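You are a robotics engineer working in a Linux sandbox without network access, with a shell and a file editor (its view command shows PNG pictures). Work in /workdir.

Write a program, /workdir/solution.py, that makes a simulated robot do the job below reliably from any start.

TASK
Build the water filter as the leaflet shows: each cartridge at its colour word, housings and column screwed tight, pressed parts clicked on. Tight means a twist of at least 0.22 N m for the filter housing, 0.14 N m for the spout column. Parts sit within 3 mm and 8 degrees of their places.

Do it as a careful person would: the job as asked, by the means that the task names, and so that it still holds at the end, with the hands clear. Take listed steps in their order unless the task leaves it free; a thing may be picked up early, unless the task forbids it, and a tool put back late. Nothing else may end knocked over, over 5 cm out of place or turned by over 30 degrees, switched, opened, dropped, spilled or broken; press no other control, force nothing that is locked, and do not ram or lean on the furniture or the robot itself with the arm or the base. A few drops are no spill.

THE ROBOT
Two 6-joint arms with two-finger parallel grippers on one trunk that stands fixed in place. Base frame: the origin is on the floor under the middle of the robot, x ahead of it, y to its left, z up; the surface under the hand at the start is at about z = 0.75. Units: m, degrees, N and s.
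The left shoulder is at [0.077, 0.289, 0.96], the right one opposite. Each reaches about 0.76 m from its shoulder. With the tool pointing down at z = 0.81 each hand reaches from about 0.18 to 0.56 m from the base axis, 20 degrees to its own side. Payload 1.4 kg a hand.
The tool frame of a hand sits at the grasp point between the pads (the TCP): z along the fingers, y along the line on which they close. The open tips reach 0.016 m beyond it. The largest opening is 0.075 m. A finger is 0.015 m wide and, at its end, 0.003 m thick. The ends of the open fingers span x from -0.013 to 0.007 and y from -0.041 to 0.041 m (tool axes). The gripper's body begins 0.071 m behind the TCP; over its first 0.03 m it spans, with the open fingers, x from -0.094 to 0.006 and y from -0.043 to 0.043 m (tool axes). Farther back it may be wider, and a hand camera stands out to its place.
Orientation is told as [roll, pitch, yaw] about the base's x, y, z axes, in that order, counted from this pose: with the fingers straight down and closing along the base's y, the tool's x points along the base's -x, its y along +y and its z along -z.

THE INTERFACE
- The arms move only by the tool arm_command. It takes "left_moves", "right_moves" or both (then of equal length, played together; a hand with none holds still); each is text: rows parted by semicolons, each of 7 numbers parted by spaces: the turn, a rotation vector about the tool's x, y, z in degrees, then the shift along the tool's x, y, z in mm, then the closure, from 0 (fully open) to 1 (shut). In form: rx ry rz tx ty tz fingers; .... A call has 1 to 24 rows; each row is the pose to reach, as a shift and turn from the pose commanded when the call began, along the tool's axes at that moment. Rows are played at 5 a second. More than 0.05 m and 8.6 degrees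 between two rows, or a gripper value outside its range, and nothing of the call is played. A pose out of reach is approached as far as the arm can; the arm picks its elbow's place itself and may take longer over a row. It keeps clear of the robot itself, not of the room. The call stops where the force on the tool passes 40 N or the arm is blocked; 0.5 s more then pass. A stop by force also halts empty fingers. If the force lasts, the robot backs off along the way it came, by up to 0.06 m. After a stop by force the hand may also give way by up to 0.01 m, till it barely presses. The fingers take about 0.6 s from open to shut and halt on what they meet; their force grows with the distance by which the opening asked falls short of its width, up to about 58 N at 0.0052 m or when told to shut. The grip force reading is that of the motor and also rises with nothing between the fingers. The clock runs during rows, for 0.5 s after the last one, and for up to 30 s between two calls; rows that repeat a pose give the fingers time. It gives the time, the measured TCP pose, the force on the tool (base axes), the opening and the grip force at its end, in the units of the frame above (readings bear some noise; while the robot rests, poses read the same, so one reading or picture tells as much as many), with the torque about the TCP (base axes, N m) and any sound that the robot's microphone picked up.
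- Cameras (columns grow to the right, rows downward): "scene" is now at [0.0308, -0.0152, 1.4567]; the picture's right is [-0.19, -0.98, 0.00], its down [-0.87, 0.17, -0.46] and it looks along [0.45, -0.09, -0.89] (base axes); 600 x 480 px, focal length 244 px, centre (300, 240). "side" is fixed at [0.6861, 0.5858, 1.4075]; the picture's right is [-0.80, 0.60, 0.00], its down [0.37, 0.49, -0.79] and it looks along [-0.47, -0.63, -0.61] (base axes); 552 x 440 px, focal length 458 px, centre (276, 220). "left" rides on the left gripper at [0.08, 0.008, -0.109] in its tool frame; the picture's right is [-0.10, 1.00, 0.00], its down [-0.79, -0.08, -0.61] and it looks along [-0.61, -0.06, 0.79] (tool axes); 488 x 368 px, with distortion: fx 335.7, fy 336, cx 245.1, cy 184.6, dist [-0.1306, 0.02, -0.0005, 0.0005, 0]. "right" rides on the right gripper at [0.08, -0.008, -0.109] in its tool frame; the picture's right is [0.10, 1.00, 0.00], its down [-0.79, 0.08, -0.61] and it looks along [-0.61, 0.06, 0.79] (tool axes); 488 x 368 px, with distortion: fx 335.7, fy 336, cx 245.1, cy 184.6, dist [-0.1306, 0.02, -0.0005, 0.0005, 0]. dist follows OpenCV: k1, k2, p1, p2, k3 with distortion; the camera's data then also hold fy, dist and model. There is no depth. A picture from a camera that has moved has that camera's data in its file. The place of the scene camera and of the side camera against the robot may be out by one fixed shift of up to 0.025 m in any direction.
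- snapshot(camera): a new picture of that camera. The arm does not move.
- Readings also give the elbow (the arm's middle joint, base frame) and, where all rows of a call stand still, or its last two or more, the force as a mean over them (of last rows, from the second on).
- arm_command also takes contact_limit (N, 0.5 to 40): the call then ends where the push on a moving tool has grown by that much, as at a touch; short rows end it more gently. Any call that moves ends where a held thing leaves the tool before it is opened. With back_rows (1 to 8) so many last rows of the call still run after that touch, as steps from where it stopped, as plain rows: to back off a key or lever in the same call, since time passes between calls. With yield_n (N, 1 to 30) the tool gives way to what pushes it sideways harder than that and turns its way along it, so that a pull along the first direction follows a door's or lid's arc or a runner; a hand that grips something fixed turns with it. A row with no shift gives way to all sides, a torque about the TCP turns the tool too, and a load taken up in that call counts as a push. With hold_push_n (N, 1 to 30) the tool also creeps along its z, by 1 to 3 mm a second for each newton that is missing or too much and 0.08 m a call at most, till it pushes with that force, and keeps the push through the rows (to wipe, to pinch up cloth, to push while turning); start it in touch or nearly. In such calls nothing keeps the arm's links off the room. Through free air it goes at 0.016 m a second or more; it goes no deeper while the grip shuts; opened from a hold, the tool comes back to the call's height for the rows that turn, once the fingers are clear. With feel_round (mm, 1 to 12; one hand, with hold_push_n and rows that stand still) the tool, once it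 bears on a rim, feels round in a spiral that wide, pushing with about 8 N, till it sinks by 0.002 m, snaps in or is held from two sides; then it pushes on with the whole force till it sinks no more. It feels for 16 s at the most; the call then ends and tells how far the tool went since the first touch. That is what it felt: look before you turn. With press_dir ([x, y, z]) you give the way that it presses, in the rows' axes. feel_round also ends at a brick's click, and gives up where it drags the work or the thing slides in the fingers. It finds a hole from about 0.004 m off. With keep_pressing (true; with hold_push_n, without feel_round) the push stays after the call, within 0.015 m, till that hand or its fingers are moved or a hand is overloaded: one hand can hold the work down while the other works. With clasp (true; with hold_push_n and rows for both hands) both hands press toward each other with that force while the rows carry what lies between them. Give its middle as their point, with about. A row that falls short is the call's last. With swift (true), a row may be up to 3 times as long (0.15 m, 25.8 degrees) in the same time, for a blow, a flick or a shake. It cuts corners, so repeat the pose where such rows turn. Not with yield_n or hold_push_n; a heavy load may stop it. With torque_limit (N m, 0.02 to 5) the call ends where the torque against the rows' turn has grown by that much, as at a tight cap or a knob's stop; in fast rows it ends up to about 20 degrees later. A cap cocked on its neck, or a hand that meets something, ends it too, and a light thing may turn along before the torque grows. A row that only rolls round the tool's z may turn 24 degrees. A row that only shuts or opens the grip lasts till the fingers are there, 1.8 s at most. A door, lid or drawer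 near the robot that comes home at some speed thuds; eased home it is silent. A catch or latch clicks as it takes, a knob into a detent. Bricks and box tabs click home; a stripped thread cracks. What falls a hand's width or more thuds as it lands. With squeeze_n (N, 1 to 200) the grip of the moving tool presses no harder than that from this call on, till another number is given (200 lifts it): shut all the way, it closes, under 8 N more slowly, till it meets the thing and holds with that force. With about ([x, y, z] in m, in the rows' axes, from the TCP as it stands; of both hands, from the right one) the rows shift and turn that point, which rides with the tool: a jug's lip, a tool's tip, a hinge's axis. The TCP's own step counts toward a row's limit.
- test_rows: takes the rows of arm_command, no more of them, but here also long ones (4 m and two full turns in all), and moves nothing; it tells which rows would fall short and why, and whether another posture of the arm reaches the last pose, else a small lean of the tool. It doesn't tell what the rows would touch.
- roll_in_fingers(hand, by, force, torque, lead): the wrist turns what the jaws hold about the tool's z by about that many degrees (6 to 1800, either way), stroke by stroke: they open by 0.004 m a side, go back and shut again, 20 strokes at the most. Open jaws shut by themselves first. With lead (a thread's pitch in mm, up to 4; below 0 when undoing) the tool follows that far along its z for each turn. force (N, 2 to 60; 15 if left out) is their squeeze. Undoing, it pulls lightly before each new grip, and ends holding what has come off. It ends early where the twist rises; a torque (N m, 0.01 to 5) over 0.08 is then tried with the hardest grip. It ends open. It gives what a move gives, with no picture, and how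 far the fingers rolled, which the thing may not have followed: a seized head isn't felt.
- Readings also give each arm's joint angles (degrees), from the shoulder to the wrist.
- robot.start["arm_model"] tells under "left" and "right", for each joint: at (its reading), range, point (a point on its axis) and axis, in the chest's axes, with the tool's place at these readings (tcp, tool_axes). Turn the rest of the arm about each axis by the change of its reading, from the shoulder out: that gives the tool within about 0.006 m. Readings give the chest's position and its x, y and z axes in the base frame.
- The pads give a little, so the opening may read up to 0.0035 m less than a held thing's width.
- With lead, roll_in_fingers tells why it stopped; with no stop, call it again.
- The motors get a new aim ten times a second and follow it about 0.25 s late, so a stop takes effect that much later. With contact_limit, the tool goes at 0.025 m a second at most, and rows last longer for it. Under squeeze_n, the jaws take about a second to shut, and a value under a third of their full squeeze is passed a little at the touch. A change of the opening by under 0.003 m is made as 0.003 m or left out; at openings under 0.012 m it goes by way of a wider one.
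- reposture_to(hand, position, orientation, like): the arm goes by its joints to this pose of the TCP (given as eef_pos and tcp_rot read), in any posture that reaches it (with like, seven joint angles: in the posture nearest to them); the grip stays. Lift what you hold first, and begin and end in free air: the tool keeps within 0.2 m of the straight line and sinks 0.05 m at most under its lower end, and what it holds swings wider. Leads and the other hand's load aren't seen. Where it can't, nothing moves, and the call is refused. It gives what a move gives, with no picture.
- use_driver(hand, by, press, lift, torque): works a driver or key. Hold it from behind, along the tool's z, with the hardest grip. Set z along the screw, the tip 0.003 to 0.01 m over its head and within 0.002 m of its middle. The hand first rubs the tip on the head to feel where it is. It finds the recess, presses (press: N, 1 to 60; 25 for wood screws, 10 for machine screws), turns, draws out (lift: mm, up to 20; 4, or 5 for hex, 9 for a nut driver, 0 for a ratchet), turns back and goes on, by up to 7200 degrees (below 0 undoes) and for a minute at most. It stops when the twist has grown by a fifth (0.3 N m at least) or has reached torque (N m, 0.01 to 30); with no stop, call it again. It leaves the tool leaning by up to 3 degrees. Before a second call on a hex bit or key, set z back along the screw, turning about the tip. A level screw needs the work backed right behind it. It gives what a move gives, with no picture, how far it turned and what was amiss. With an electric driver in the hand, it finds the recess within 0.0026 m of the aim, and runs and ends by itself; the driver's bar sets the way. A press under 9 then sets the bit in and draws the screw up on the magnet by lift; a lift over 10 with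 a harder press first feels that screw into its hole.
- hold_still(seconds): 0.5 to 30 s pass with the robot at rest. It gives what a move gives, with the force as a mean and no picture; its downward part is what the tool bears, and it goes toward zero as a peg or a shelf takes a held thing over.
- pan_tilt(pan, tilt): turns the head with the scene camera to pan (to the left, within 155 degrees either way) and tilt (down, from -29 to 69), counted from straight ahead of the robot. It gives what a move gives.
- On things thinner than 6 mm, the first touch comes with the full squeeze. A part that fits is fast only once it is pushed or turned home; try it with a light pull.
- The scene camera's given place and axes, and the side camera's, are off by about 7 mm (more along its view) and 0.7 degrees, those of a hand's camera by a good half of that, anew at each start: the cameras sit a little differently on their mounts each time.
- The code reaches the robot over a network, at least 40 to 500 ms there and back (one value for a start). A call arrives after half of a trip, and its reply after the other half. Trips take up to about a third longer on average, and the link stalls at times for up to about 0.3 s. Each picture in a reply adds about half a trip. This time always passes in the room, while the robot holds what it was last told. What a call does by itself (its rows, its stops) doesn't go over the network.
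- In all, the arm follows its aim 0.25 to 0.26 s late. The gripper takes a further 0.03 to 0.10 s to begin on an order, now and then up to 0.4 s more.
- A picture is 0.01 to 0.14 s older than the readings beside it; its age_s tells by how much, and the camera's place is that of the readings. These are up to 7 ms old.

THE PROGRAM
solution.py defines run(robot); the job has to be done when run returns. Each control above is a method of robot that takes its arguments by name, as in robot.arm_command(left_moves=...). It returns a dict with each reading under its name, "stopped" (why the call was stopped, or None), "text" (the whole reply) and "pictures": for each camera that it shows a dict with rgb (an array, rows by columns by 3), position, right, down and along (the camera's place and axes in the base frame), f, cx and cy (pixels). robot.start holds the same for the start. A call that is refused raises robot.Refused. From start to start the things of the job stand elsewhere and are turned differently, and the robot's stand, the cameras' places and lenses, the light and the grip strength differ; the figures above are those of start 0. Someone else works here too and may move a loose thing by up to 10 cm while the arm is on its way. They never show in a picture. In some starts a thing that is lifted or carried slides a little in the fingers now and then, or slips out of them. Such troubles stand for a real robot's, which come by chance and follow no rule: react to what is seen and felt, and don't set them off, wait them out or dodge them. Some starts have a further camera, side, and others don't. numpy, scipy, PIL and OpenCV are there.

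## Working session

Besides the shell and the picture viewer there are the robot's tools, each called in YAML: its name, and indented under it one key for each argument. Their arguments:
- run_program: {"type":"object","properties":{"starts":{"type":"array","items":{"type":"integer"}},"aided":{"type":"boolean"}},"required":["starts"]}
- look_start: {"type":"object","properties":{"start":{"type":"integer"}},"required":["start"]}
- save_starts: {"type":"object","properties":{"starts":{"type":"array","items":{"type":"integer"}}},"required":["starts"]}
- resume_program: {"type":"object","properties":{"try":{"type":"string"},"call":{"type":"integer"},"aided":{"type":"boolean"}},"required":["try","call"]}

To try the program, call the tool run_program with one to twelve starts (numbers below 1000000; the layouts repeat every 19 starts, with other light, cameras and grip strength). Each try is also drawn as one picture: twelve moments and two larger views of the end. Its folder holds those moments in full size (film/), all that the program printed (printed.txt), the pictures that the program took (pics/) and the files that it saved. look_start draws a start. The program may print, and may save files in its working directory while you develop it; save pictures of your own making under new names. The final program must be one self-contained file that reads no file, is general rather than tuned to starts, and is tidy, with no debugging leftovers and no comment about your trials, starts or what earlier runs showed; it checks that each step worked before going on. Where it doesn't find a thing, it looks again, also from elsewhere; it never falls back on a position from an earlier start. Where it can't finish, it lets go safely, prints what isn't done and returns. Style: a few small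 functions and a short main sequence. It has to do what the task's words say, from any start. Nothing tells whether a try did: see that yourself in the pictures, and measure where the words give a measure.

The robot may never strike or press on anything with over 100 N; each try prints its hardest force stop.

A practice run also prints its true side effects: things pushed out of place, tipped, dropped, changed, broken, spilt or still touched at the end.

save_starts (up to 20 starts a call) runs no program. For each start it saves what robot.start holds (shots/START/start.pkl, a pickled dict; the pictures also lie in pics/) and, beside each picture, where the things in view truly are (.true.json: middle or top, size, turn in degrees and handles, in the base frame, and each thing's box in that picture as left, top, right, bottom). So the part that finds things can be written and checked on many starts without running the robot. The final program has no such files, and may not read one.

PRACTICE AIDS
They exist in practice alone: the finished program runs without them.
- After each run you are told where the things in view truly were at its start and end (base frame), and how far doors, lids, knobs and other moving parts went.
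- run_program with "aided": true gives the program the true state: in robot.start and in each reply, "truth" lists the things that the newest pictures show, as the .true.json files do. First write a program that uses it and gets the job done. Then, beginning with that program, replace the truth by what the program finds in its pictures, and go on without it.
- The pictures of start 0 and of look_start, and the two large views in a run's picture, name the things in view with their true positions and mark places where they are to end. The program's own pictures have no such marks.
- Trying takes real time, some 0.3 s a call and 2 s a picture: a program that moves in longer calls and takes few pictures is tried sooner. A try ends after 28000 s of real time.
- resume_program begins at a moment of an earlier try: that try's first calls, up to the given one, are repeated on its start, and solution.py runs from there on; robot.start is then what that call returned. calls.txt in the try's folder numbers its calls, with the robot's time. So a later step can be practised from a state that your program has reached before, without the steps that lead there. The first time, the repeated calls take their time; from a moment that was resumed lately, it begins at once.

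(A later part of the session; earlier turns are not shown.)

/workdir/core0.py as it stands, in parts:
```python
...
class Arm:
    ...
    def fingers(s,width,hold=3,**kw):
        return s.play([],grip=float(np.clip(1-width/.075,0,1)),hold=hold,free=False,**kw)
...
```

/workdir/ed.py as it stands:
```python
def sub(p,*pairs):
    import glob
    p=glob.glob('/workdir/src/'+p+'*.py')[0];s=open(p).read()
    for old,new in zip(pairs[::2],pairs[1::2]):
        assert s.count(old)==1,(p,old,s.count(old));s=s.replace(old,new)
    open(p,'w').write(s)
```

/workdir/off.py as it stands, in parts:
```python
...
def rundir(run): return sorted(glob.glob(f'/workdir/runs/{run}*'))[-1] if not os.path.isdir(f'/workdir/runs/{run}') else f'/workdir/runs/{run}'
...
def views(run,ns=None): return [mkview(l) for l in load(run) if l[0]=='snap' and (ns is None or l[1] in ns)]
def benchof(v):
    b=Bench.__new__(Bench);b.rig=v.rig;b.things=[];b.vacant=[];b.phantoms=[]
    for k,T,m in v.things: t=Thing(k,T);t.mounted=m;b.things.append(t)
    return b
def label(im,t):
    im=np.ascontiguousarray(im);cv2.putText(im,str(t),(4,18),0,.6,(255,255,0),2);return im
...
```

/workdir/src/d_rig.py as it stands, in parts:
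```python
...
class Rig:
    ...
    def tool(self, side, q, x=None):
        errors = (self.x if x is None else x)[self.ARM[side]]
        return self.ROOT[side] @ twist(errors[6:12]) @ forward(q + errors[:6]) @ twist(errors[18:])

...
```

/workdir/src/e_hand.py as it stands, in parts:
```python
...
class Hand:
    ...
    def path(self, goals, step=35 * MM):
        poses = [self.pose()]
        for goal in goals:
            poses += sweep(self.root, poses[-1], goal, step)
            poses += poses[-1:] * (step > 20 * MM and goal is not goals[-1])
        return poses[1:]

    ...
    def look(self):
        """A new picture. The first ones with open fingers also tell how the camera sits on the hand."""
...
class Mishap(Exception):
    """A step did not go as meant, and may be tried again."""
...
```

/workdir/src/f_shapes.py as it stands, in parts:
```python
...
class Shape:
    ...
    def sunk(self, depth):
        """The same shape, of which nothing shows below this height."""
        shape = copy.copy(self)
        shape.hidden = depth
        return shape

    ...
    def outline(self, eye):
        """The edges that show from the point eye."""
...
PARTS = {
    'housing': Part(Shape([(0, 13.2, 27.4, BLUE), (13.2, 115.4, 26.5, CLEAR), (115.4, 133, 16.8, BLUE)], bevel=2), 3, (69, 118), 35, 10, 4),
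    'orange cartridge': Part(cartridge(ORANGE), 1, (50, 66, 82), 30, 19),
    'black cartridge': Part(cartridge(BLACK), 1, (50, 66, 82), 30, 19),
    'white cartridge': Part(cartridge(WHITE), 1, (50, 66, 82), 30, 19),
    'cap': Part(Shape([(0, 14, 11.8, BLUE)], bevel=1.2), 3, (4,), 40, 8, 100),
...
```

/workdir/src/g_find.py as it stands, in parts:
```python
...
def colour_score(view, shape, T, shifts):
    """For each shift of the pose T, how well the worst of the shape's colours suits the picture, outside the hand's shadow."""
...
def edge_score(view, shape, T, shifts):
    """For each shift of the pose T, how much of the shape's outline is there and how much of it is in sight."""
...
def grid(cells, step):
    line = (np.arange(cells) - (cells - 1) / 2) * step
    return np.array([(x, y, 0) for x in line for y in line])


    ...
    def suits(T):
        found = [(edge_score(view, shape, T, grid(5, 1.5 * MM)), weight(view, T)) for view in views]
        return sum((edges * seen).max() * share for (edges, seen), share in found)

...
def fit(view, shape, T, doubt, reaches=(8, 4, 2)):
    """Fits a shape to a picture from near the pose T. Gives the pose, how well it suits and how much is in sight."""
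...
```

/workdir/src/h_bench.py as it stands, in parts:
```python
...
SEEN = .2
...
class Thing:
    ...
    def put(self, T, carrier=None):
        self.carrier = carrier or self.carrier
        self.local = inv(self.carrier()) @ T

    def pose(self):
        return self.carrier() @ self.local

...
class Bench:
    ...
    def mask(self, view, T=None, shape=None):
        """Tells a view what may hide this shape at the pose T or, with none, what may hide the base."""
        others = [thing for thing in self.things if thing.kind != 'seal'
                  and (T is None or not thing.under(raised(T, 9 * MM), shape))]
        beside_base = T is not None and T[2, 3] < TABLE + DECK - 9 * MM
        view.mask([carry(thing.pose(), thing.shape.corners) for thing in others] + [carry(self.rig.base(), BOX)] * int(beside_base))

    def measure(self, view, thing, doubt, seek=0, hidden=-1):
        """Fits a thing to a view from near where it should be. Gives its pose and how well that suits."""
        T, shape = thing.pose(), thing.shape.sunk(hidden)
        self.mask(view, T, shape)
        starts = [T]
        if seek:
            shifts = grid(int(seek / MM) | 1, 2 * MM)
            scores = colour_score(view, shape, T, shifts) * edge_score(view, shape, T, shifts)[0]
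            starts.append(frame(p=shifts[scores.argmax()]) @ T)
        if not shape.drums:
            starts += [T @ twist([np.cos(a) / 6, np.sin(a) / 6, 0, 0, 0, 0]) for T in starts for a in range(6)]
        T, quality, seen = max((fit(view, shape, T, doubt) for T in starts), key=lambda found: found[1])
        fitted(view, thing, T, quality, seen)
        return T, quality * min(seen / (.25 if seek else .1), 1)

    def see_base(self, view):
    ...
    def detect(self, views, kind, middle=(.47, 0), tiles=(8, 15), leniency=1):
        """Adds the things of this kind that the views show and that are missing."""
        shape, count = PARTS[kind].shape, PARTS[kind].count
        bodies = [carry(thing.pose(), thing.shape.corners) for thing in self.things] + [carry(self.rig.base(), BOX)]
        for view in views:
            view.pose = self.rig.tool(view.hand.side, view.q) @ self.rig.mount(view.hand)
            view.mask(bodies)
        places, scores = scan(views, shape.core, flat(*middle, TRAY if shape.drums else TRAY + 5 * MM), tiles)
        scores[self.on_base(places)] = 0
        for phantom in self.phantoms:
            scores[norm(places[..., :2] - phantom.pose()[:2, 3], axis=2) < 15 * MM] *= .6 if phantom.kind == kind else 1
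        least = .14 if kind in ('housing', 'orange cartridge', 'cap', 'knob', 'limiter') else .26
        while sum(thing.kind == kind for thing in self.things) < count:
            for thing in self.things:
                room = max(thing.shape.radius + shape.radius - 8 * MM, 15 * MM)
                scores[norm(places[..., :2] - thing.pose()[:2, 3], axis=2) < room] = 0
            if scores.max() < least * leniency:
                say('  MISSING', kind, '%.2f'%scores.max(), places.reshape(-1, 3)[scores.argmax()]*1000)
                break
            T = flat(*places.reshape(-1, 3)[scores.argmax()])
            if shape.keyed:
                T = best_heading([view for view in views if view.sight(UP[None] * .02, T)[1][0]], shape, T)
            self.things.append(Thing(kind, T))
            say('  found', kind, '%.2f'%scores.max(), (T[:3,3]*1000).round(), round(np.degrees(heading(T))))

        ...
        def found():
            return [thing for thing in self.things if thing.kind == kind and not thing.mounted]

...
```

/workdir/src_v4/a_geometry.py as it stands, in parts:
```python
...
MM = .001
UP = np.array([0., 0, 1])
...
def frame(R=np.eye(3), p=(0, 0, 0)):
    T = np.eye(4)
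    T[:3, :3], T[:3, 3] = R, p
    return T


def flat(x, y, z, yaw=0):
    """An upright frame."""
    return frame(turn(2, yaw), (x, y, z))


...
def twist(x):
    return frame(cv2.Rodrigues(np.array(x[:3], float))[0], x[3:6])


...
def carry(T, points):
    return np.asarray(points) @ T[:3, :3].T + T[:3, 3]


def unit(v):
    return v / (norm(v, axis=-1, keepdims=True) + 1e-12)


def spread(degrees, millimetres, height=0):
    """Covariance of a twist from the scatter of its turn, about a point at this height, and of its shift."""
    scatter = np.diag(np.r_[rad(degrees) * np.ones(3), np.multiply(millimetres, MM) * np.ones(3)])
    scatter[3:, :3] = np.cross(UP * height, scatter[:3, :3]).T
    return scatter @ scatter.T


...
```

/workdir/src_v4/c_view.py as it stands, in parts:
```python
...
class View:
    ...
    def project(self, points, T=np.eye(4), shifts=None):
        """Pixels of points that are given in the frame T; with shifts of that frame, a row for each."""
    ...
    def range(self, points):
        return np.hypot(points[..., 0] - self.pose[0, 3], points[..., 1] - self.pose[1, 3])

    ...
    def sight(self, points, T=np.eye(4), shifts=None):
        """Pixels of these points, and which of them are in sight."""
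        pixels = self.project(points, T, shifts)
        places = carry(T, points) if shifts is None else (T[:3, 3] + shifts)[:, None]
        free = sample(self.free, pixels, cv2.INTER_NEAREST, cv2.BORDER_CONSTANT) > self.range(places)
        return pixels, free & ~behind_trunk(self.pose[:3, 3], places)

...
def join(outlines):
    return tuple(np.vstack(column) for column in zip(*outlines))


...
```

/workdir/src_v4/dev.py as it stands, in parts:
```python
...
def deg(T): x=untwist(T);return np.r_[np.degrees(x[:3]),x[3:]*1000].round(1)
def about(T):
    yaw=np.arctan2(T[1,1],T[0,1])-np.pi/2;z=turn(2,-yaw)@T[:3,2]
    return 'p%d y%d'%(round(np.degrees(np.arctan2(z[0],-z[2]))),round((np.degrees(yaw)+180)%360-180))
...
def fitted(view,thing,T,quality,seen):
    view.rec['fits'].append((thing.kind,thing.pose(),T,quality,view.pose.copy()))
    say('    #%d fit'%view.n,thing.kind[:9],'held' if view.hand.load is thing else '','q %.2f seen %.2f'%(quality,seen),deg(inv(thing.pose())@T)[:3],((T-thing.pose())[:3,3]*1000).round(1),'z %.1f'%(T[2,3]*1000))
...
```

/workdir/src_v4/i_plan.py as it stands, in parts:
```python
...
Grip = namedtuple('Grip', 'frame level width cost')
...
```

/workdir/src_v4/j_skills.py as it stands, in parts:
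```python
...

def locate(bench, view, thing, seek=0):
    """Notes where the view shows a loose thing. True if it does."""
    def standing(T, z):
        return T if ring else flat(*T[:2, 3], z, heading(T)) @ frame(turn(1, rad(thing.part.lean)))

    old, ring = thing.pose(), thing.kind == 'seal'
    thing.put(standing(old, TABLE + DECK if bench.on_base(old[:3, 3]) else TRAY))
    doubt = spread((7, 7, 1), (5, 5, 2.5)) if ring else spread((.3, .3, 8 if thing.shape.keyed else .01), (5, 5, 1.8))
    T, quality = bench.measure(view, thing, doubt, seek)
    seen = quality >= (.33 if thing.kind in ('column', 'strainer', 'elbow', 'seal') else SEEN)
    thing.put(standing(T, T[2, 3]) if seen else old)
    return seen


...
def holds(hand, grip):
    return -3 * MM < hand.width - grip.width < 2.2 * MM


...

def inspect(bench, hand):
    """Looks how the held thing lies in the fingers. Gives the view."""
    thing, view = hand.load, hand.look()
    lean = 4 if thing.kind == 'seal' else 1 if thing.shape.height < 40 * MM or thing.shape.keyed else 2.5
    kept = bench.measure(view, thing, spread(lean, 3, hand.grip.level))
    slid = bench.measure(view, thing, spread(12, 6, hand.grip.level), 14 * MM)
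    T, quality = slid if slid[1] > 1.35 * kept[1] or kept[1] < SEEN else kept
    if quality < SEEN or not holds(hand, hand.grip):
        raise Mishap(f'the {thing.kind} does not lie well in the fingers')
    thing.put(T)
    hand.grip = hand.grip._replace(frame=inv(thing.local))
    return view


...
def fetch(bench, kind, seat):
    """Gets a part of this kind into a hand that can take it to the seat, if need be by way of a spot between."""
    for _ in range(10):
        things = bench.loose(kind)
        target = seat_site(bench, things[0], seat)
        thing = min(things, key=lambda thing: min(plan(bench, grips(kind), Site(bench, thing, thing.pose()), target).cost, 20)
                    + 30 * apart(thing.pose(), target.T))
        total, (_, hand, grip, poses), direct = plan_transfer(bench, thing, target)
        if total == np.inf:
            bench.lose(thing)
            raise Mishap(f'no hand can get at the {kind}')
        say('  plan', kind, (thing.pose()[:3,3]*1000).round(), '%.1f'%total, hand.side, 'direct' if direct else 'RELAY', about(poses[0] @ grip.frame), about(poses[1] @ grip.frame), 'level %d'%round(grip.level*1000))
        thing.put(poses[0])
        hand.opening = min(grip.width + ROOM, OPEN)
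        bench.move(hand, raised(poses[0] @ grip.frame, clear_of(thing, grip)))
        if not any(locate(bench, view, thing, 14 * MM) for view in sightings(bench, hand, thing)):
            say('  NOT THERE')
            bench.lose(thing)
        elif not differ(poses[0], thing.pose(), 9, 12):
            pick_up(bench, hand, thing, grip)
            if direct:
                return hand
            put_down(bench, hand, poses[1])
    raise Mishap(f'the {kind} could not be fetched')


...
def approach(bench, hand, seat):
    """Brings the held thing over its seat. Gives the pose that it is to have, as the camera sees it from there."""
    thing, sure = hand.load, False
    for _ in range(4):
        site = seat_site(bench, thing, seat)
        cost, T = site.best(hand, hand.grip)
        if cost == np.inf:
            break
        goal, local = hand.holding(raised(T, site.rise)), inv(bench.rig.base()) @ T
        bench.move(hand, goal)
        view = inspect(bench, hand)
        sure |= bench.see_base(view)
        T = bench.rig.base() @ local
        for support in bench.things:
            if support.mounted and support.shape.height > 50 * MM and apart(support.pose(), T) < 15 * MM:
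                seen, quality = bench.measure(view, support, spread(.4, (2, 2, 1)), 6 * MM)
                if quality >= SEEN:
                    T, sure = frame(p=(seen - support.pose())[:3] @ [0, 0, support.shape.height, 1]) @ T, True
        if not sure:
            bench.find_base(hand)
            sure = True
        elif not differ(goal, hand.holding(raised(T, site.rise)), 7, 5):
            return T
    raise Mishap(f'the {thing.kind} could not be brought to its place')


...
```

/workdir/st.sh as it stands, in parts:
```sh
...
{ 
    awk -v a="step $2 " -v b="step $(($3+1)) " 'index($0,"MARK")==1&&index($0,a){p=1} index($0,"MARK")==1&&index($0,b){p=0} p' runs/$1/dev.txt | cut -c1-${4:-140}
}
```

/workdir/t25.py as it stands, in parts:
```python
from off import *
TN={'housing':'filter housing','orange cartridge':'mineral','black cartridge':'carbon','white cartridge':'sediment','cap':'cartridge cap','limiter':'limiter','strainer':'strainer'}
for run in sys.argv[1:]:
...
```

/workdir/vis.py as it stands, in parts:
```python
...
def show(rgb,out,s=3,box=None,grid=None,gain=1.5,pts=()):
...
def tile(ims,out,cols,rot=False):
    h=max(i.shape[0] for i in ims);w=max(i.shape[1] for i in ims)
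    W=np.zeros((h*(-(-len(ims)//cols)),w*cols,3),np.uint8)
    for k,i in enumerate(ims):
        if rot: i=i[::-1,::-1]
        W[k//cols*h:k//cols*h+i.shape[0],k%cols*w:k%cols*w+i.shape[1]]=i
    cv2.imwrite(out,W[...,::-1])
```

View /workdir/v/a.png

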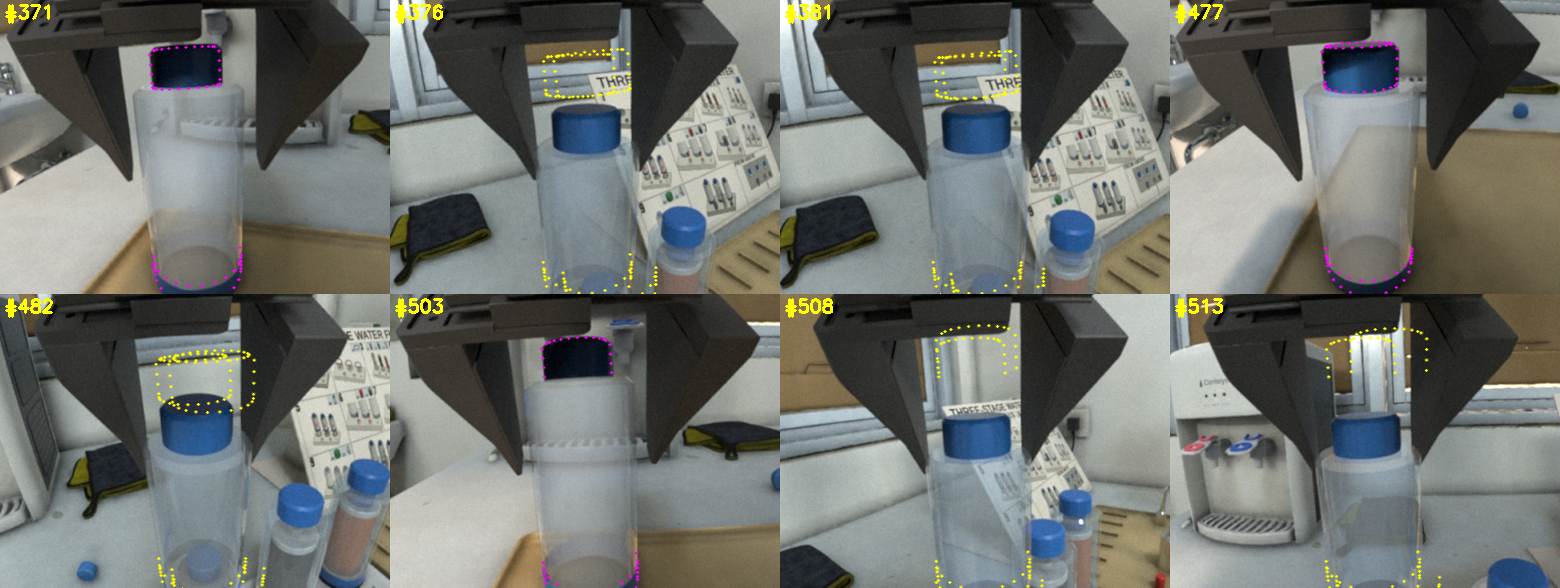

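```bash
cd /workdir; cp -r src src_v5; cat > /tmp/e1.py <<'E'
import sys;sys.path.insert(0,'/workdir')
from ed import sub
sub('h_','''    def measure(self, view, thing, doubt, seek=0, hidden=-1):
        """Fits a thing to a view from near where it should be. Gives its pose and how well that suits."""
        T, shape = thing.pose(), thing.shape.sunk(hidden)
        self.mask(view, T, shape)
        starts = [T]
        if seek:
            shifts = grid(int(seek / MM) | 1, 2 * MM)
            scores = colour_score(view, shape, T, shifts) * edge_score(view, shape, T, shifts)[0]
            starts.append(frame(p=shifts[scores.argmax()]) @ T)
        if not shape.drums:
            starts += [T @ twist([np.cos(a) / 6, np.sin(a) / 6, 0, 0, 0, 0]) for T in starts for a in range(6)]
        T, quality, seen = max((fit(view, shape, T, doubt) for T in starts), key=lambda found: found[1])
        fitted(view, thing, T, quality, seen)
        return T, quality * min(seen / (.25 if seek else .1), 1)
''','''    def measure(self, view, thing, doubt, shifts=(), hidden=-1):
        """Fits a thing to a view from where it should be, and from the likeliest of these shifts away from there.
        Gives its pose and how well that suits."""
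        def best(starts):
            return max((fit(view, shape, T, doubt) for T in starts), key=lambda found: found[1])

        T, shape = thing.pose(), thing.shape.sunk(hidden)
        self.mask(view, T, shape)
        starts = [T]
        if len(shifts):
            scores = colour_score(view, shape, T, shifts) * edge_score(view, shape, T, shifts)[0]
            for _ in range(3):
                starts.append(frame(p=shifts[scores.argmax()]) @ T)
                scores[norm(shifts - shifts[scores.argmax()], axis=1) < 5 * MM] = 0
        if not shape.drums:
            starts = starts[:2] + [T @ twist([np.cos(a) / 6, np.sin(a) / 6, 0, 0, 0, 0]) for T in starts[:2] for a in range(6)]
        T, quality, seen = best(starts)
        if shape.keyed:
            T, quality, seen = best(frame(p=T[:3, 3]) @ flat(0, 0, 0, rad(degrees)) @ frame(T[:3, :3]) for degrees in range(-15, 16, 3))
        fitted(view, thing, T, quality, seen)
        return T, quality * min(seen / (.25 if len(shifts) else .1), 1)
''')
sub('j_','''def inspect(bench, hand):
    """Looks how the held thing lies in the fingers. Gives the view."""
    thing, view = hand.load, hand.look()
    lean = 4 if thing.kind == 'seal' else 1 if thing.shape.height < 40 * MM or thing.shape.keyed else 2.5
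    kept = bench.measure(view, thing, spread(lean, 3, hand.grip.level))
    slid = bench.measure(view, thing, spread(12, 6, hand.grip.level), 14 * MM)
    T, quality = slid if slid[1] > 1.35 * kept[1] or kept[1] < SEEN else kept
    if quality < SEEN or not holds(hand, hand.grip):
        raise Mishap(f'the {thing.kind} does not lie well in the fingers')
    thing.put(T)
    hand.grip = hand.grip._replace(frame=inv(thing.local))
    return view
''','''def in_fingers(bench, view, thing, grip):
    """The pose of a held thing that has either kept its place in the fingers or slid, and how well that suits the view."""
    if thing.kind == 'seal':
        doubts, shifts = (spread(4, 3), spread(12, 6)), grid(15, 2 * MM)
    else:
        lean = 1 if thing.shape.height < 40 * MM or thing.shape.keyed else 2.5
        doubts = spread((.7, lean, 1), (2.5, 1.5, 2.5), grip.level), spread((1, 7, 2), (3, 1.5, 3), grip.level)
        ahead, depth = unit(np.cross(view.tool[:3, 1], UP)), min((thing.shape.height - grip.level) / MM + 4, 56)
        shifts = np.array([ahead * x + UP * z for x in range(-12, 13, 2) for z in np.arange(6, -depth, -1.5)]) * MM
    kept, slid = bench.measure(view, thing, doubts[0]), bench.measure(view, thing, doubts[1], shifts)
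    return slid if slid[1] > 1.15 * kept[1] + .05 or kept[1] < SEEN else kept


def inspect(bench, hand):
    """Looks how the held thing lies in the fingers. Gives the view."""
    thing, view = hand.load, hand.look()
    T, quality = in_fingers(bench, view, thing, hand.grip)
    if quality < SEEN or not holds(hand, hand.grip):
        raise Mishap(f'the {thing.kind} does not lie well in the fingers')
    level = hand.grip.level + thing.pose()[2, 3] - T[2, 3]
    thing.put(T)
    hand.grip = hand.grip._replace(frame=inv(thing.local), level=level)
    return view
''','''def locate(bench, view, thing, seek=0):''','''def locate(bench, view, thing, shifts=()):''',
'''bench.measure(view, thing, doubt, seek)''','''bench.measure(view, thing, doubt, shifts)''',
'''locate(bench, view, thing, 14 * MM)''','''locate(bench, view, thing, grid(15, 2 * MM))''',
'''spread(.4, (2, 2, 1)), 6 * MM)''','''spread(.4, (1.5, 1.5, 1)), grid(7, 2 * MM))''')
E
python3 /tmp/e1.py
cat > t31.py <<'E'
from off import *
import off
# in-hand fits of held things against truth
TN={'housing':'filter housing','orange cartridge':'mineral','black cartridge':'carbon','white cartridge':'sediment','cap':'cartridge cap','limiter':'limiter','strainer':'strainer','column':'column','seal':'seal','elbow':'elbow','spout':'spout','knob':'knob'}
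say=lambda *a:None;fitted=lambda *a:None
off.say=say;off.fitted=fitted
LV={k:p.levels[0]*MM for k,p in PARTS.items()}
for run in sys.argv[1:]:
    txt=open(rundir(run)+'/dev.txt').read()
    import re
    ns=sorted({int(n) for n in re.findall(r'#(\d+) fit [a-z ]+ held',txt)})
    for v in views(run,ns):
        kind,T0=v.fits[0][:2];v.pose=v.fits[0][4];b=benchof(v);thing=min((t for t in b.things if t.kind==kind),key=lambda t:norm(t.pose()-T0));thing.put(T0)
        if kind=='seal': continue
        level=(v.tool@[0,0,.01,1])[2]-T0[2,3]-.007;g=Grip(None,level,0,0);res=[]
        m=b.measure
        def mm(*a,**k): r=m(*a,**k);res.append(r);return r
        b.measure=mm;t0=time.time()
        T,q=in_fingers(b,v,thing,g)
        t=min((t for t in v.truth if TN[kind] in t['name']),key=lambda t:norm(t['centre']-T0[:3,3]),default=None)
        c=lambda T:carry(T,UP*thing.shape.height/2)
        print(run[-3:],v.n,kind[:7],about(v.tool),'lv%.0f'%(level*1000),' | '.join('q%.2f %s r%.1f'%(r[1],((r[0]-T0)[:3,3]*1000).round(0),deg(inv(T0)@r[0])[1]) for r in res),'SLID' if T is res[1][0] else '','truth',t and (((t['centre']-c(T))*1000).round(),t['tilt']),'%.1fs'%(time.time()-t0))
E
python3 t31.py 025_start107 025_start111 025_start97 025_start100 025_start102 2>&1 | cut -c1-170
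```

```text
107 180 orange  p33 y-44 lv53 q0.67 [1. 0. 2.] r0.6 | q0.67 [1. 0. 2.] r0.7  truth (array([-5., -8.,  2.]), 2) 0.1s
107 184 orange  p33 y-44 lv51 q0.68 [ 0. -0. -0.] r0.2 | q0.67 [ 0. -0. -0.] r0.2  truth (array([-5., -8.,  0.]), 1) 0.1s
107 217 black c p27 y-39 lv51 q0.32 [-0. -1. -2.] r1.5 | q0.54 [  0.  -2. -27.] r0.8 SLID truth (array([-4., -8.,  2.]), 1) 0.1s
107 262 black c p26 y-68 lv52 q0.35 [ 0. -0.  0.] r-0.9 | q0.44 [  1.  -2. -26.] r0.9  truth (array([ -4., -10., -23.]), 0) 0.1s
107 304 black c p29 y9 lv51 q0.27 [ 1.  0. -2.] r-0.5 | q0.65 [  1.   2. -25.] r0.7 SLID truth (array([  2., -10.,   0.]), 4) 0.1s
107 320 black c p27 y-8 lv51 q0.32 [ 0. -0. -1.] r1.0 | q0.50 [ 1. -0. -4.] r-0.1 SLID truth (array([-6., -8.,  1.]), 0) 0.1s
107 369 black c p28 y-83 lv53 q0.44 [ 1. -3. -1.] r-0.1 | q0.62 [ 2. -7. -1.] r-1.2 SLID truth (array([-5., -9., -0.]), 1) 0.1s
111 148 orange  p32 y22 lv47 q0.54 [-2.  1. -1.] r2.8 | q0.58 [-2.  0.  0.] r0.2  truth (array([6., 3., 3.]), 2) 0.1s
111 169 black c p27 y-41 lv52 q0.61 [-0.  1.  2.] r0.3 | q0.62 [-0.  1.  2.] r0.2  truth (array([8., 7., 2.]), 1) 0.1s
111 187 white c p19 y-33 lv49 q0.53 [-0.  0.  1.] r1.0 | q0.54 [0. 0. 1.] r1.4  truth (array([6., 6., 1.]), 1) 0.1s
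111 210 cap p35 y23 lv13 q0.22 [2. 1. 1.] r0.0 | q0.78 [5. 2. 2.] r-0.5 SLID truth (array([6., 5., 4.]), 1) 0.1s
111 230 cap p25 y-40 lv4 q0.74 [ 1. -1.  1.] r0.1 | q0.76 [ 2. -2. -0.] r-0.3  truth (array([7., 8., 1.]), 2) 0.1s
111 266 cap p20 y-33 lv7 q0.80 [ 1. -1.  1.] r0.1 | q0.79 [ 1. -1.  0.] r-0.0  truth (array([5., 8., 2.]), 1) 0.1s
111 312 housing p54 y-16 lv121 q0.43 [ 0. -1.  1.] r-0.1 | q0.60 [ 2.  0. -1.] r-0.3 SLID truth (array([ 9.,  8., -1.]), 2) 0.1s
111 316 housing p55 y-16 lv120 q0.50 [ 1.  1. -2.] r-1.1 | q0.54 [-1.  3. -3.] r1.2  truth (array([9., 6., 1.]), 3) 0.1s
111 376 housing p34 y-25 lv70 q0.01 [ 0. -0. -1.] r-0.5 | q0.76 [ -2.   3. -27.] r-0.2 SLID truth (array([ 7.,  7., -0.]), 2) 0.1s
111 381 housing p34 y-25 lv70 q0.01 [-1.  0. -0.] r0.3 | q0.73 [ -3.   3. -27.] r0.2 SLID truth (array([8., 8., 1.]), 2) 0.1s
111 386 housing p34 y-2 lv70 q0.00 [0. 0. 0.] r0.0 | q0.73 [ -4.  -3. -29.] r-0.1 SLID truth (array([-1.,  9.,  1.]), 3) 0.1s
111 404 housing p33 y-25 lv68 q0.50 [ 2. -1. -1.] r-0.7 | q0.53 [ 3. -2. -4.] r-0.5  truth (array([ 7.,  7., -1.]), 1) 0.1s
111 408 housing p33 y-25 lv66 q0.48 [ 1. -0. -2.] r-1.1 | q0.54 [ 2. -1. -6.] r0.6  truth (array([ 7.,  7., -1.]), 0) 0.1s
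111 482 housing p26 y-18 lv74 q0.01 [-1. -0. -0.] r0.5 | q0.70 [  3.  -1. -21.] r-3.9 SLID truth (array([ 6.,  6., -1.]), 2) 0.1s
111 487 housing p28 y-33 lv74 q0.01 [-0. -0.  0.] r-0.0 | q0.72 [  3.  -2. -20.] r-3.9 SLID truth (array([5., 5., 1.]), 4) 0.1s
111 492 housing p28 y6 lv74 q0.02 [ 0. -1. -0.] r0.0 | q0.75 [  4.  -0. -20.] r-3.9 SLID truth (array([ 0.,  5., -1.]), 4) 0.1s
111 508 housing p43 y-48 lv68 q0.02 [0. 0. 0.] r0.0 | q0.70 [ -2.   2. -36.] r-0.3 SLID truth (array([6., 7., 2.]), 3) 0.1s
111 513 housing p42 y12 lv68 q0.01 [0. 0. 0.] r0.0 | q0.59 [-16.  -3. -37.] r5.6 SLID truth (array([11.,  7.,  2.]), 2) 0.1s
111 518 housing p45 y6 lv68 q0.01 [0. 0. 0.] r-0.0 | q0.45 [ -9.  -2. -34.] r9.6 SLID truth (array([-19.,   1.,   1.]), 15) 0.1s
t97 158 orange  p53 y11 lv48 q0.36 [ 0. -0.  1.] r-0.5 | q0.36 [0. 0. 1.] r-0.9  truth (array([ 3., -5.,  0.]), 2) 0.1s
t97 175 black c p19 y20 lv48 q0.47 [0. 0. 0.] r0.4 | q0.53 [-6. -4.  4.] r0.4  truth (array([ 4., -4.,  1.]), 1) 0.1s
t97 194 white c p34 y-38 lv49 q0.64 [ 0. -0. -1.] r0.8 | q0.64 [ 0.  0. -1.] r0.9  truth (array([ 5., -2.,  1.]), 1) 0.1s
t97 212 cap p19 y10 lv4 q0.72 [ 2.  1. -0.] r-0.1 | q0.73 [ 3.  1. -1.] r-0.0  truth (array([ 1., -4.,  3.]), 1) 0.1s
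t97 241 cap p20 y-20 lv4 q0.79 [0. 0. 0.] r-0.3 | q0.79 [0. 0. 0.] r-0.5  truth (array([ 1., -5.,  2.]), 0) 0.1s
t97 268 cap p19 y52 lv4 q0.75 [-0. -0.  0.] r-0.2 | q0.76 [-0. -0.  0.] r-0.3  truth (array([ 8., -4.,  1.]), 2) 0.1s
t97 283 cap p20 y41 lv6 q0.61 [ 2.  1. -0.] r0.1 | q0.62 [ 1.  1. -0.] r0.2  truth (array([ 2., -4.,  1.]), 1) 0.1s
t97 303 cap p19 y19 lv2 q0.53 [2. 1. 1.] r0.3 | q0.58 [ 3.  1. -1.] r0.3  truth (array([ 3., -4.,  2.]), 0) 0.1s
t97 305 cap p25 y20 lv-1 q0.42 [ 0.  0. -1.] r-0.5 | q0.66 [ 3.  2. -2.] r-5.6 SLID truth (array([ 2., -6.,  2.]), 6) 0.1s
t97 329 cap p34 y-38 lv5 q0.71 [ 1. -1. -1.] r0.1 | q0.73 [ 2. -2. -2.] r-0.2  truth (array([ 4., -3.,  1.]), 1) 0.1s
t97 348 housing p41 y40 lv68 q0.36 [-1. -0.  0.] r0.5 | q0.40 [-1.  0.  1.] r-1.4  truth (array([ 1., -5.,  1.]), 1) 0.1s
t97 352 housing p40 y40 lv67 q0.42 [-2. -3. -1.] r1.4 | q0.42 [-1. -2.  0.] r-1.4  truth (array([ 0., -4.,  0.]), 2) 0.1s
t97 414 housing p62 y-28 lv119 q0.74 [ 1. -1. -2.] r-0.6 | q0.69 [ 0. -0. -2.] r-0.3  truth (array([ 4., -3., -2.]), 1) 0.1s
t97 424 housing p62 y-28 lv121 q0.72 [ 0. -0. -0.] r-0.4 | q0.68 [ 1. -1. -0.] r-0.6  truth (array([ 3., -5., -1.]), 1) 0.1s
t97 493 housing p40 y-23 lv66 q0.44 [ 0.  0. -2.] r-0.7 | q0.42 [ 0.  0. -1.] r-1.4  truth (array([ 5., -4., -2.]), 2) 0.1s
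t97 499 housing p42 y-22 lv64 q0.47 [ 1. -0. -3.] r-1.4 | q0.49 [ 1. -1. -3.] r-1.9  truth (array([ 5., -6., -3.]), 0) 0.1s
t97 566 straine p41 y28 lv11 q0.76 [-1. -0.  0.] r-0.4 | q0.78 [-0. -0.  0.] r-1.6  truth (array([ 5., -5.,  1.]), 1) 0.1s
t97 585 limiter p40 y3 lv12 q0.71 [0. 0. 1.] r0.2 | q0.73 [1. 0. 0.] r0.7  truth (array([ 5., -4.,  1.]), 1) 0.1s
t97 603 elbow p41 y0 lv14 q0.72 [-1.  0.  1.] r-0.6 | q0.71 [-1.  0.  1.] r-0.8  truth (array([-2., -5.,  1.]), 0) 0.4s
t97 624 column p40 y33 lv36 q0.39 [-0. -0. -0.] r1.3 | q0.44 [  0.   0. -21.] r-4.5  truth None 0.1s
t97 702 knob p41 y10 lv6 q0.81 [ 1.  0. -0.] r0.1 | q0.81 [ 1.  0. -0.] r0.2  truth None 0.1s
t97 723 spout p20 y-2 lv49 q0.57 [ 1. -0. -1.] r-0.1 | q0.53 [ -0.   0. -28.] r-4.0  truth None 0.4s
t97 725 spout p20 y-2 lv50 q0.63 [-1.  0.  2.] r0.6 | q0.58 [ -4.   0. -18.] r3.1  truth None 0.4s
100 153 white c p20 y-52 lv50 q0.55 [-0. -0. -0.] r1.4 | q0.56 [ 0. -0. -0.] r1.5  truth (array([-4.,  6.,  2.]), 1) 0.1s
100 171 black c p19 y-43 lv51 q0.47 [-0. -1.  1.] r0.5 | q0.47 [-0. -1.  1.] r0.5  truth (array([-5.,  7.,  2.]), 1) 0.1s
100 190 orange  p19 y-38 lv49 q0.42 [-0.  0. -1.] r1.4 | q0.44 [-1.  1.  1.] r-0.0  truth (array([-5.,  8.,  1.]), 1) 0.1s
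100 210 cap p-10 y-141 lv3 q0.43 [-0. -0. -0.] r0.1 | q0.54 [-2. -1. -7.] r1.0 SLID truth (array([-1.,  6.,  8.]), 1) 0.1s
100 213 cap p-6 y8 lv4 q0.43 [-0.  0. -0.] r-0.8 | q0.60 [-0.  0.  1.] r-5.5 SLID truth (array([-4.,  4., -0.]), 6) 0.1s
100 252 cap p-1 y47 lv2 q0.47 [ 0. -0. -1.] r-0.2 | q0.53 [  4.   3. -10.] r1.9  truth (array([-6.,  5.,  1.]), 0) 0.1s
100 254 cap p4 y2 lv2 q0.52 [-0.  0.  0.] r-0.5 | q0.63 [ 0.  0. -0.] r-5.5  truth (array([-4.,  6., -0.]), 7) 0.1s
100 289 cap p41 y-36 lv3 q0.71 [ 1. -1. -1.] r-0.0 | q0.74 [ 2. -2. -1.] r-0.4  truth (array([-5.,  8.,  1.]), 1) 0.1s
100 306 housing p19 y-37 lv66 q0.67 [ 1. -1. -1.] r-0.1 | q0.69 [ 1. -2. -3.] r1.5  truth (array([-5.,  6.,  1.]), 1) 0.1s
100 322 housing p20 y-37 lv68 q0.69 [ 0.  0. -1.] r0.3 | q0.70 [ 1.  0. -2.] r1.2  truth (array([-5.,  6.,  1.]), 0) 0.1s
100 381 housing p27 y17 lv67 q0.64 [ 1.  0. -0.] r-0.2 | q0.63 [ 2.  0. -1.] r0.4  truth (array([-5.,  6.,  1.]), 1) 0.1s
100 393 housing p27 y17 lv67 q0.62 [ 1.  0. -1.] r0.4 | q0.63 [ 1.  0. -2.] r1.8  truth (array([-7.,  4.,  1.]), 0) 0.1s
100 465 housing p34 y-7 lv121 q0.74 [ 3. -1. -3.] r0.4 | q0.78 [ 5. -1. -3.] r0.0  truth (array([-2.,  7., -1.]), 0) 0.1s
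100 494 housing p35 y-22 lv122 q0.76 [ 9. -3. -2.] r-3.0 | q0.81 [13. -5. -3.] r-4.0  truth (array([-2.,  5., -1.]), 2) 0.1s
100 524 housing p36 y-20 lv123 q0.65 [10. -4. -1.] r-4.3 | q0.69 [12. -5. -1.] r-4.8  truth (array([-5.,  3., -1.]), 4) 0.1s
100 540 housing p33 y66 lv113 q0.75 [-1.  1. -2.] r0.3 | q0.75 [-1.  1. -2.] r0.3  truth (array([-3.,  6., -1.]), 1) 0.1s
100 552 housing p35 y65 lv114 q0.73 [ 1.  6. -1.] r-2.1 | q0.75 [ 2.  7. -1.] r-2.3  truth (array([-3.,  7., -2.]), 2) 0.1s
100 622 straine p-20 y-37 lv9 q0.54 [1. 0. 0.] r0.3 | q0.64 [0. 0. 1.] r-1.1  truth (array([-4.,  5.,  2.]), 0) 0.1s
100 643 limiter p41 y61 lv10 q0.53 [-1. -1.  0.] r-0.1 | q0.58 [ 0.  1. -0.] r-7.0  truth (array([-3.,  7., -0.]), 0) 0.1s
100 665 elbow p-1 y-42 lv14 q0.64 [-0.  0.  0.] r-0.7 | q0.65 [ 0.  0. -0.] r-1.1  truth (array([-6.,  9.,  2.]), 1) 0.4s
100 679 elbow p40 y83 lv14 q0.66 [-0.  1. -0.] r0.3 | q0.66 [-0. -1.  0.] r0.3  truth (array([-2., -2.,  1.]), 0) 0.4s
100 701 column p41 y91 lv35 q0.40 [-0. -2.  1.] r-1.2 | q0.44 [ -0.  -1. -20.] r-4.7  truth None 0.1s
100 738 column p40 y77 lv34 q0.38 [-0. -2.  1.] r-0.2 | q0.42 [ -1.  -7. -20.] r-1.3  truth None 0.1s
100 770 column p39 y55 lv34 q0.35 [-0. -1.  0.] r0.6 | q0.34 [ 0.  0. -1.] r2.2  truth None 0.1s
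100 785 column p56 y77 lv37 q0.23 [ 0.  1. -1.] r0.1 | q0.42 [ -0.   0. -15.] r-1.6 SLID truth None 0.1s
100 864 knob p-20 y-62 lv4 q0.17 [1. 2. 1.] r-0.2 | q0.43 [  4.  -4. -13.] r-7.2 SLID truth None 0.1s
100 866 knob p-27 y-62 lv5 q0.27 [-2.  2. -0.] r-0.2 | q0.38 [  1.  -1. -12.] r-0.9 SLID truth None 0.1s
100 901 spout p20 y92 lv48 q0.64 [-0.  1. -2.] r1.3 | q0.66 [-0. -3.  2.] r2.3  truth None 0.4s
100 923 spout p19 y92 lv49 q0.62 [ 0.  1. -1.] r1.3 | q0.60 [0. 1. 0.] r1.7  truth None 0.4s
100 945 spout p18 y92 lv49 q0.62 [-0.  1. -1.] r0.7 | q0.62 [-0. -1.  3.] r2.2  truth None 0.4s
100 966 spout p18 y92 lv50 q0.67 [-0. -0.  1.] r0.8 | q0.70 [-0. -1.  1.] r0.7  truth None 0.4s
100 987 spout p18 y92 lv50 q0.62 [-0.  0.  0.] r0.8 | q0.61 [0. 0. 1.] r1.1  truth None 0.5s
100 1008 spout p17 y92 lv49 q0.66 [ 0. -0.  1.] r0.4 | q0.62 [ 0. -1.  2.] r1.5  truth None 0.4s
100 1030 spout p16 y0 lv49 q0.57 [ 0.  0. -1.] r-0.1 | q0.59 [ 0. -0. -0.] r0.3  truth None 0.4s
102 188 orange  p61 y8 lv83 q0.55 [-1.  0.  1.] r0.7 | q0.51 [-2.  0.  1.] r0.7  truth (array([ 1., -4., -0.]), 1) 0.1s
102 192 orange  p61 y8 lv82 q0.18 [0. 0. 0.] r0.5 | q0.43 [ 0.  0. -0.] r0.4 SLID truth (array([ 2., -2., -1.]), 1) 0.1s
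102 211 black c p26 y18 lv46 q0.59 [-0. -0.  1.] r0.8 | q0.59 [-0.  0.  1.] r1.2  truth (array([ 2., -3.,  3.]), 1) 0.1s
102 229 white c p40 y-36 lv50 q0.62 [0. 0. 1.] r1.3 | q0.62 [0. 0. 1.] r1.4  truth (array([ 4., -1.,  1.]), 1) 0.1s
102 237 white c p40 y-28 lv49 q0.27 [-1. -0.  0.] r0.8 | q0.35 [11. -6.  1.] r0.2  truth (array([22., -2.,  1.]), 3) 0.1s
102 253 white c p34 y10 lv48 q0.45 [ 1.  0. -1.] r1.6 | q0.61 [ 0. -0. -1.] r3.6 SLID truth (array([ 0., -4.,  4.]), 0) 0.1s
102 257 white c p35 y10 lv49 q0.48 [ 0.  0. -0.] r0.6 | q0.61 [-0. -0.  0.] r1.8 SLID truth (array([ 1., -5.,  3.]), 1) 0.1s
102 314 cap p19 y9 lv1 q0.66 [ 1.  0. -0.] r-0.0 | q0.66 [ 1.  0. -1.] r0.1  truth (array([ 1., -3.,  1.]), 1) 0.1s
102 332 cap p27 y18 lv6 q0.69 [1. 0. 0.] r-0.5 | q0.67 [ 1.  1. -0.] r-1.1  truth (array([ 1., -3.,  1.]), 0) 0.1s
102 350 cap p42 y-35 lv5 q0.72 [ 1. -1.  1.] r0.4 | q0.73 [ 3. -2.  0.] r0.1  truth (array([ 2., -0.,  1.]), 2) 0.1s
102 379 housing p48 y38 lv68 q0.29 [-2. -1. -1.] r0.6 | q0.36 [-1. -0. -3.] r2.4  truth (array([ 0., -4., -0.]), 1) 0.1s
102 383 housing p47 y39 lv68 q0.27 [-1. -1. -1.] r0.2 | q0.30 [ 1.  1. -5.] r1.6  truth (array([-0., -2., -1.]), 1) 0.1s
102 388 housing p48 y24 lv68 q0.34 [-1. -1. -1.] r0.2 | q0.35 [ 1.  0. -4.] r0.6  truth (array([ 0., -3., -2.]), 1) 0.1s
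102 392 housing p48 y24 lv68 q0.34 [-1. -1. -1.] r0.1 | q0.38 [ 0. -0. -2.] r-1.5  truth (array([ 0., -2., -1.]), 1) 0.1s
102 453 housing p27 y-28 lv70 q0.64 [-1.  1.  2.] r0.7 | q0.64 [-1.  1.  2.] r0.7  truth (array([ 5., -1.,  2.]), 0) 0.1s
102 467 housing p41 y32 lv117 q0.82 [-3. -2.  1.] r0.0 | q0.84 [-3. -2.  1.] r0.1  truth (array([ 1., -2., -1.]), 1) 0.1s
102 471 housing p52 y32 lv120 q0.46 [-1. -0. -1.] r0.5 | q0.52 [12.  9.  2.] r-7.6  truth (array([9., 3., 3.]), 11) 0.1s
102 547 housing p54 y-6 lv71 q0.31 [1. 0. 0.] r0.1 | q0.33 [-0.  1. -2.] r0.9  truth (array([ 5., -2., -5.]), 1) 0.1s
102 557 housing p55 y-6 lv71 q0.24 [ 1.  0. -0.] r-0.3 | q0.25 [ 2. -0. -2.] r0.4  truth (array([ 4., -3., -4.]), 0) 0.1s
```

```bash
cd /workdir; cat > t32.py <<'E'
from off import *
import off
say=lambda *a:None;fitted=lambda *a:None
ims=[]
for a in sys.argv[2:]:
  run,ns=a.split(':');run='025_start'+run if len(run)<4 else run
  for v in views(run,[int(n) for n in ns.split(',')]):
        kind,T0=v.fits[0][:2];v.pose=v.fits[0][4];b=benchof(v);thing=min((t for t in b.things if t.kind==kind),key=lambda t:norm(t.pose()-T0));thing.put(T0)
        level=(v.tool@[0,0,.01,1])[2]-T0[2,3]-.007;g=Grip(None,level,0,0);res=[];m=b.measure
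        def mm(*a,**k): r=m(*a,**k);res.append(r);return r
        b.measure=mm;T,q=in_fingers(b,v,thing,g)
        c=v.project(carry(T0,thing.shape.corners));m=c.mean(0);h=int(sys.argv[1]) if thing.shape.height<.04 else 150
        x0,y0=int(np.clip(m[0]-h,0,488-2*h)),int(np.clip(m[1]-h,0,368-2*h))
        def o(T):
            px,seen=v.sight(thing.shape.outline(carry(inv(T),v.pose[:3,3]))[0],T);return px[seen]
        pts=[(o(res[0][0]),(255,255,0)),(o(res[-1][0]),(255,0,255))]
        ims.append(label(show(v.raw,None,380/(2*h),box=(x0,y0,x0+2*h,y0+2*h),gain=260/np.percentile(v.raw,97),pts=pts)[::-1,::-1],f'{run[-3:]}#{v.n} {about(v.tool)} %.2f %.2f'%(res[0][1],res[-1][1])))
tile(ims,'v/a.png',4)
E
python3 t32.py 70 107:262 100:210,252,701,785,864 97:624,723
```

```text
    #262 fit black car  q 0.35 seen 0.62 [-0.1 -0.9 -0. ] [ 0.5 -0.5  0.2] z 823.4
    #262 fit black car  q 0.44 seen 0.79 [-0.2  0.9  0. ] [  0.9  -2.2 -26.3] z 796.9
    #210 fit cap  q 0.43 seen 0.52 [ 0.1  0.1 -0. ] [-0.5 -0.3 -0.4] z 898.1
    #210 fit cap  q 0.54 seen 0.55 [ 0.3  1.  -0. ] [-2.3 -1.3 -6.5] z 891.9
    #252 fit cap  q 0.47 seen 0.52 [ 0.1 -0.2  0. ] [ 0.2 -0.1 -0.8] z 897.6
    #252 fit cap  q 0.53 seen 0.59 [ 0.1  1.9 -0. ] [ 3.7  2.9 -9.9] z 888.5
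    #701 fit column  q 0.40 seen 0.82 [ 0.4 -1.2  0. ] [-0.3 -1.7  1.5] z 811.5
    #701 fit column  q 0.44 seen 0.95 [-0.2 -4.7 -0. ] [ -0.1  -0.5 -20.3] z 789.6
    #785 fit column  q 0.23 seen 0.86 [-0.2  0.1 -0. ] [ 0.1  0.8 -1.2] z 808.5
    #785 fit column  q 0.42 seen 0.88 [ 0.5 -1.6  0. ] [ -0.4   0.4 -14.8] z 794.9
    #864 fit knob  q 0.17 seen 0.67 [-0.1 -0.2 -0. ] [0.6 1.9 0.7] z 806.2
    #864 fit knob  q 0.43 seen 0.78 [ 0.3 -7.2  0.2] [  3.5  -3.8 -12.5] z 793.0
    #624 fit column  q 0.39 seen 0.84 [-0.2  1.3  0. ] [-0.5 -0.2 -0. ] z 808.5
    #624 fit column  q 0.44 seen 0.99 [-0.3 -4.5 -0.1] [  0.1   0.2 -21.2] z 787.3
    #723 fit spout  q 0.57 seen 0.78 [ 0.1 -0.1 12.9] [ 1.5 -0.1 -1. ] z 864.6
    #723 fit spout  q 0.53 seen 0.88 [-0.1 -4.   1.5] [ -0.1   0.2 -27.6] z 838.0
```

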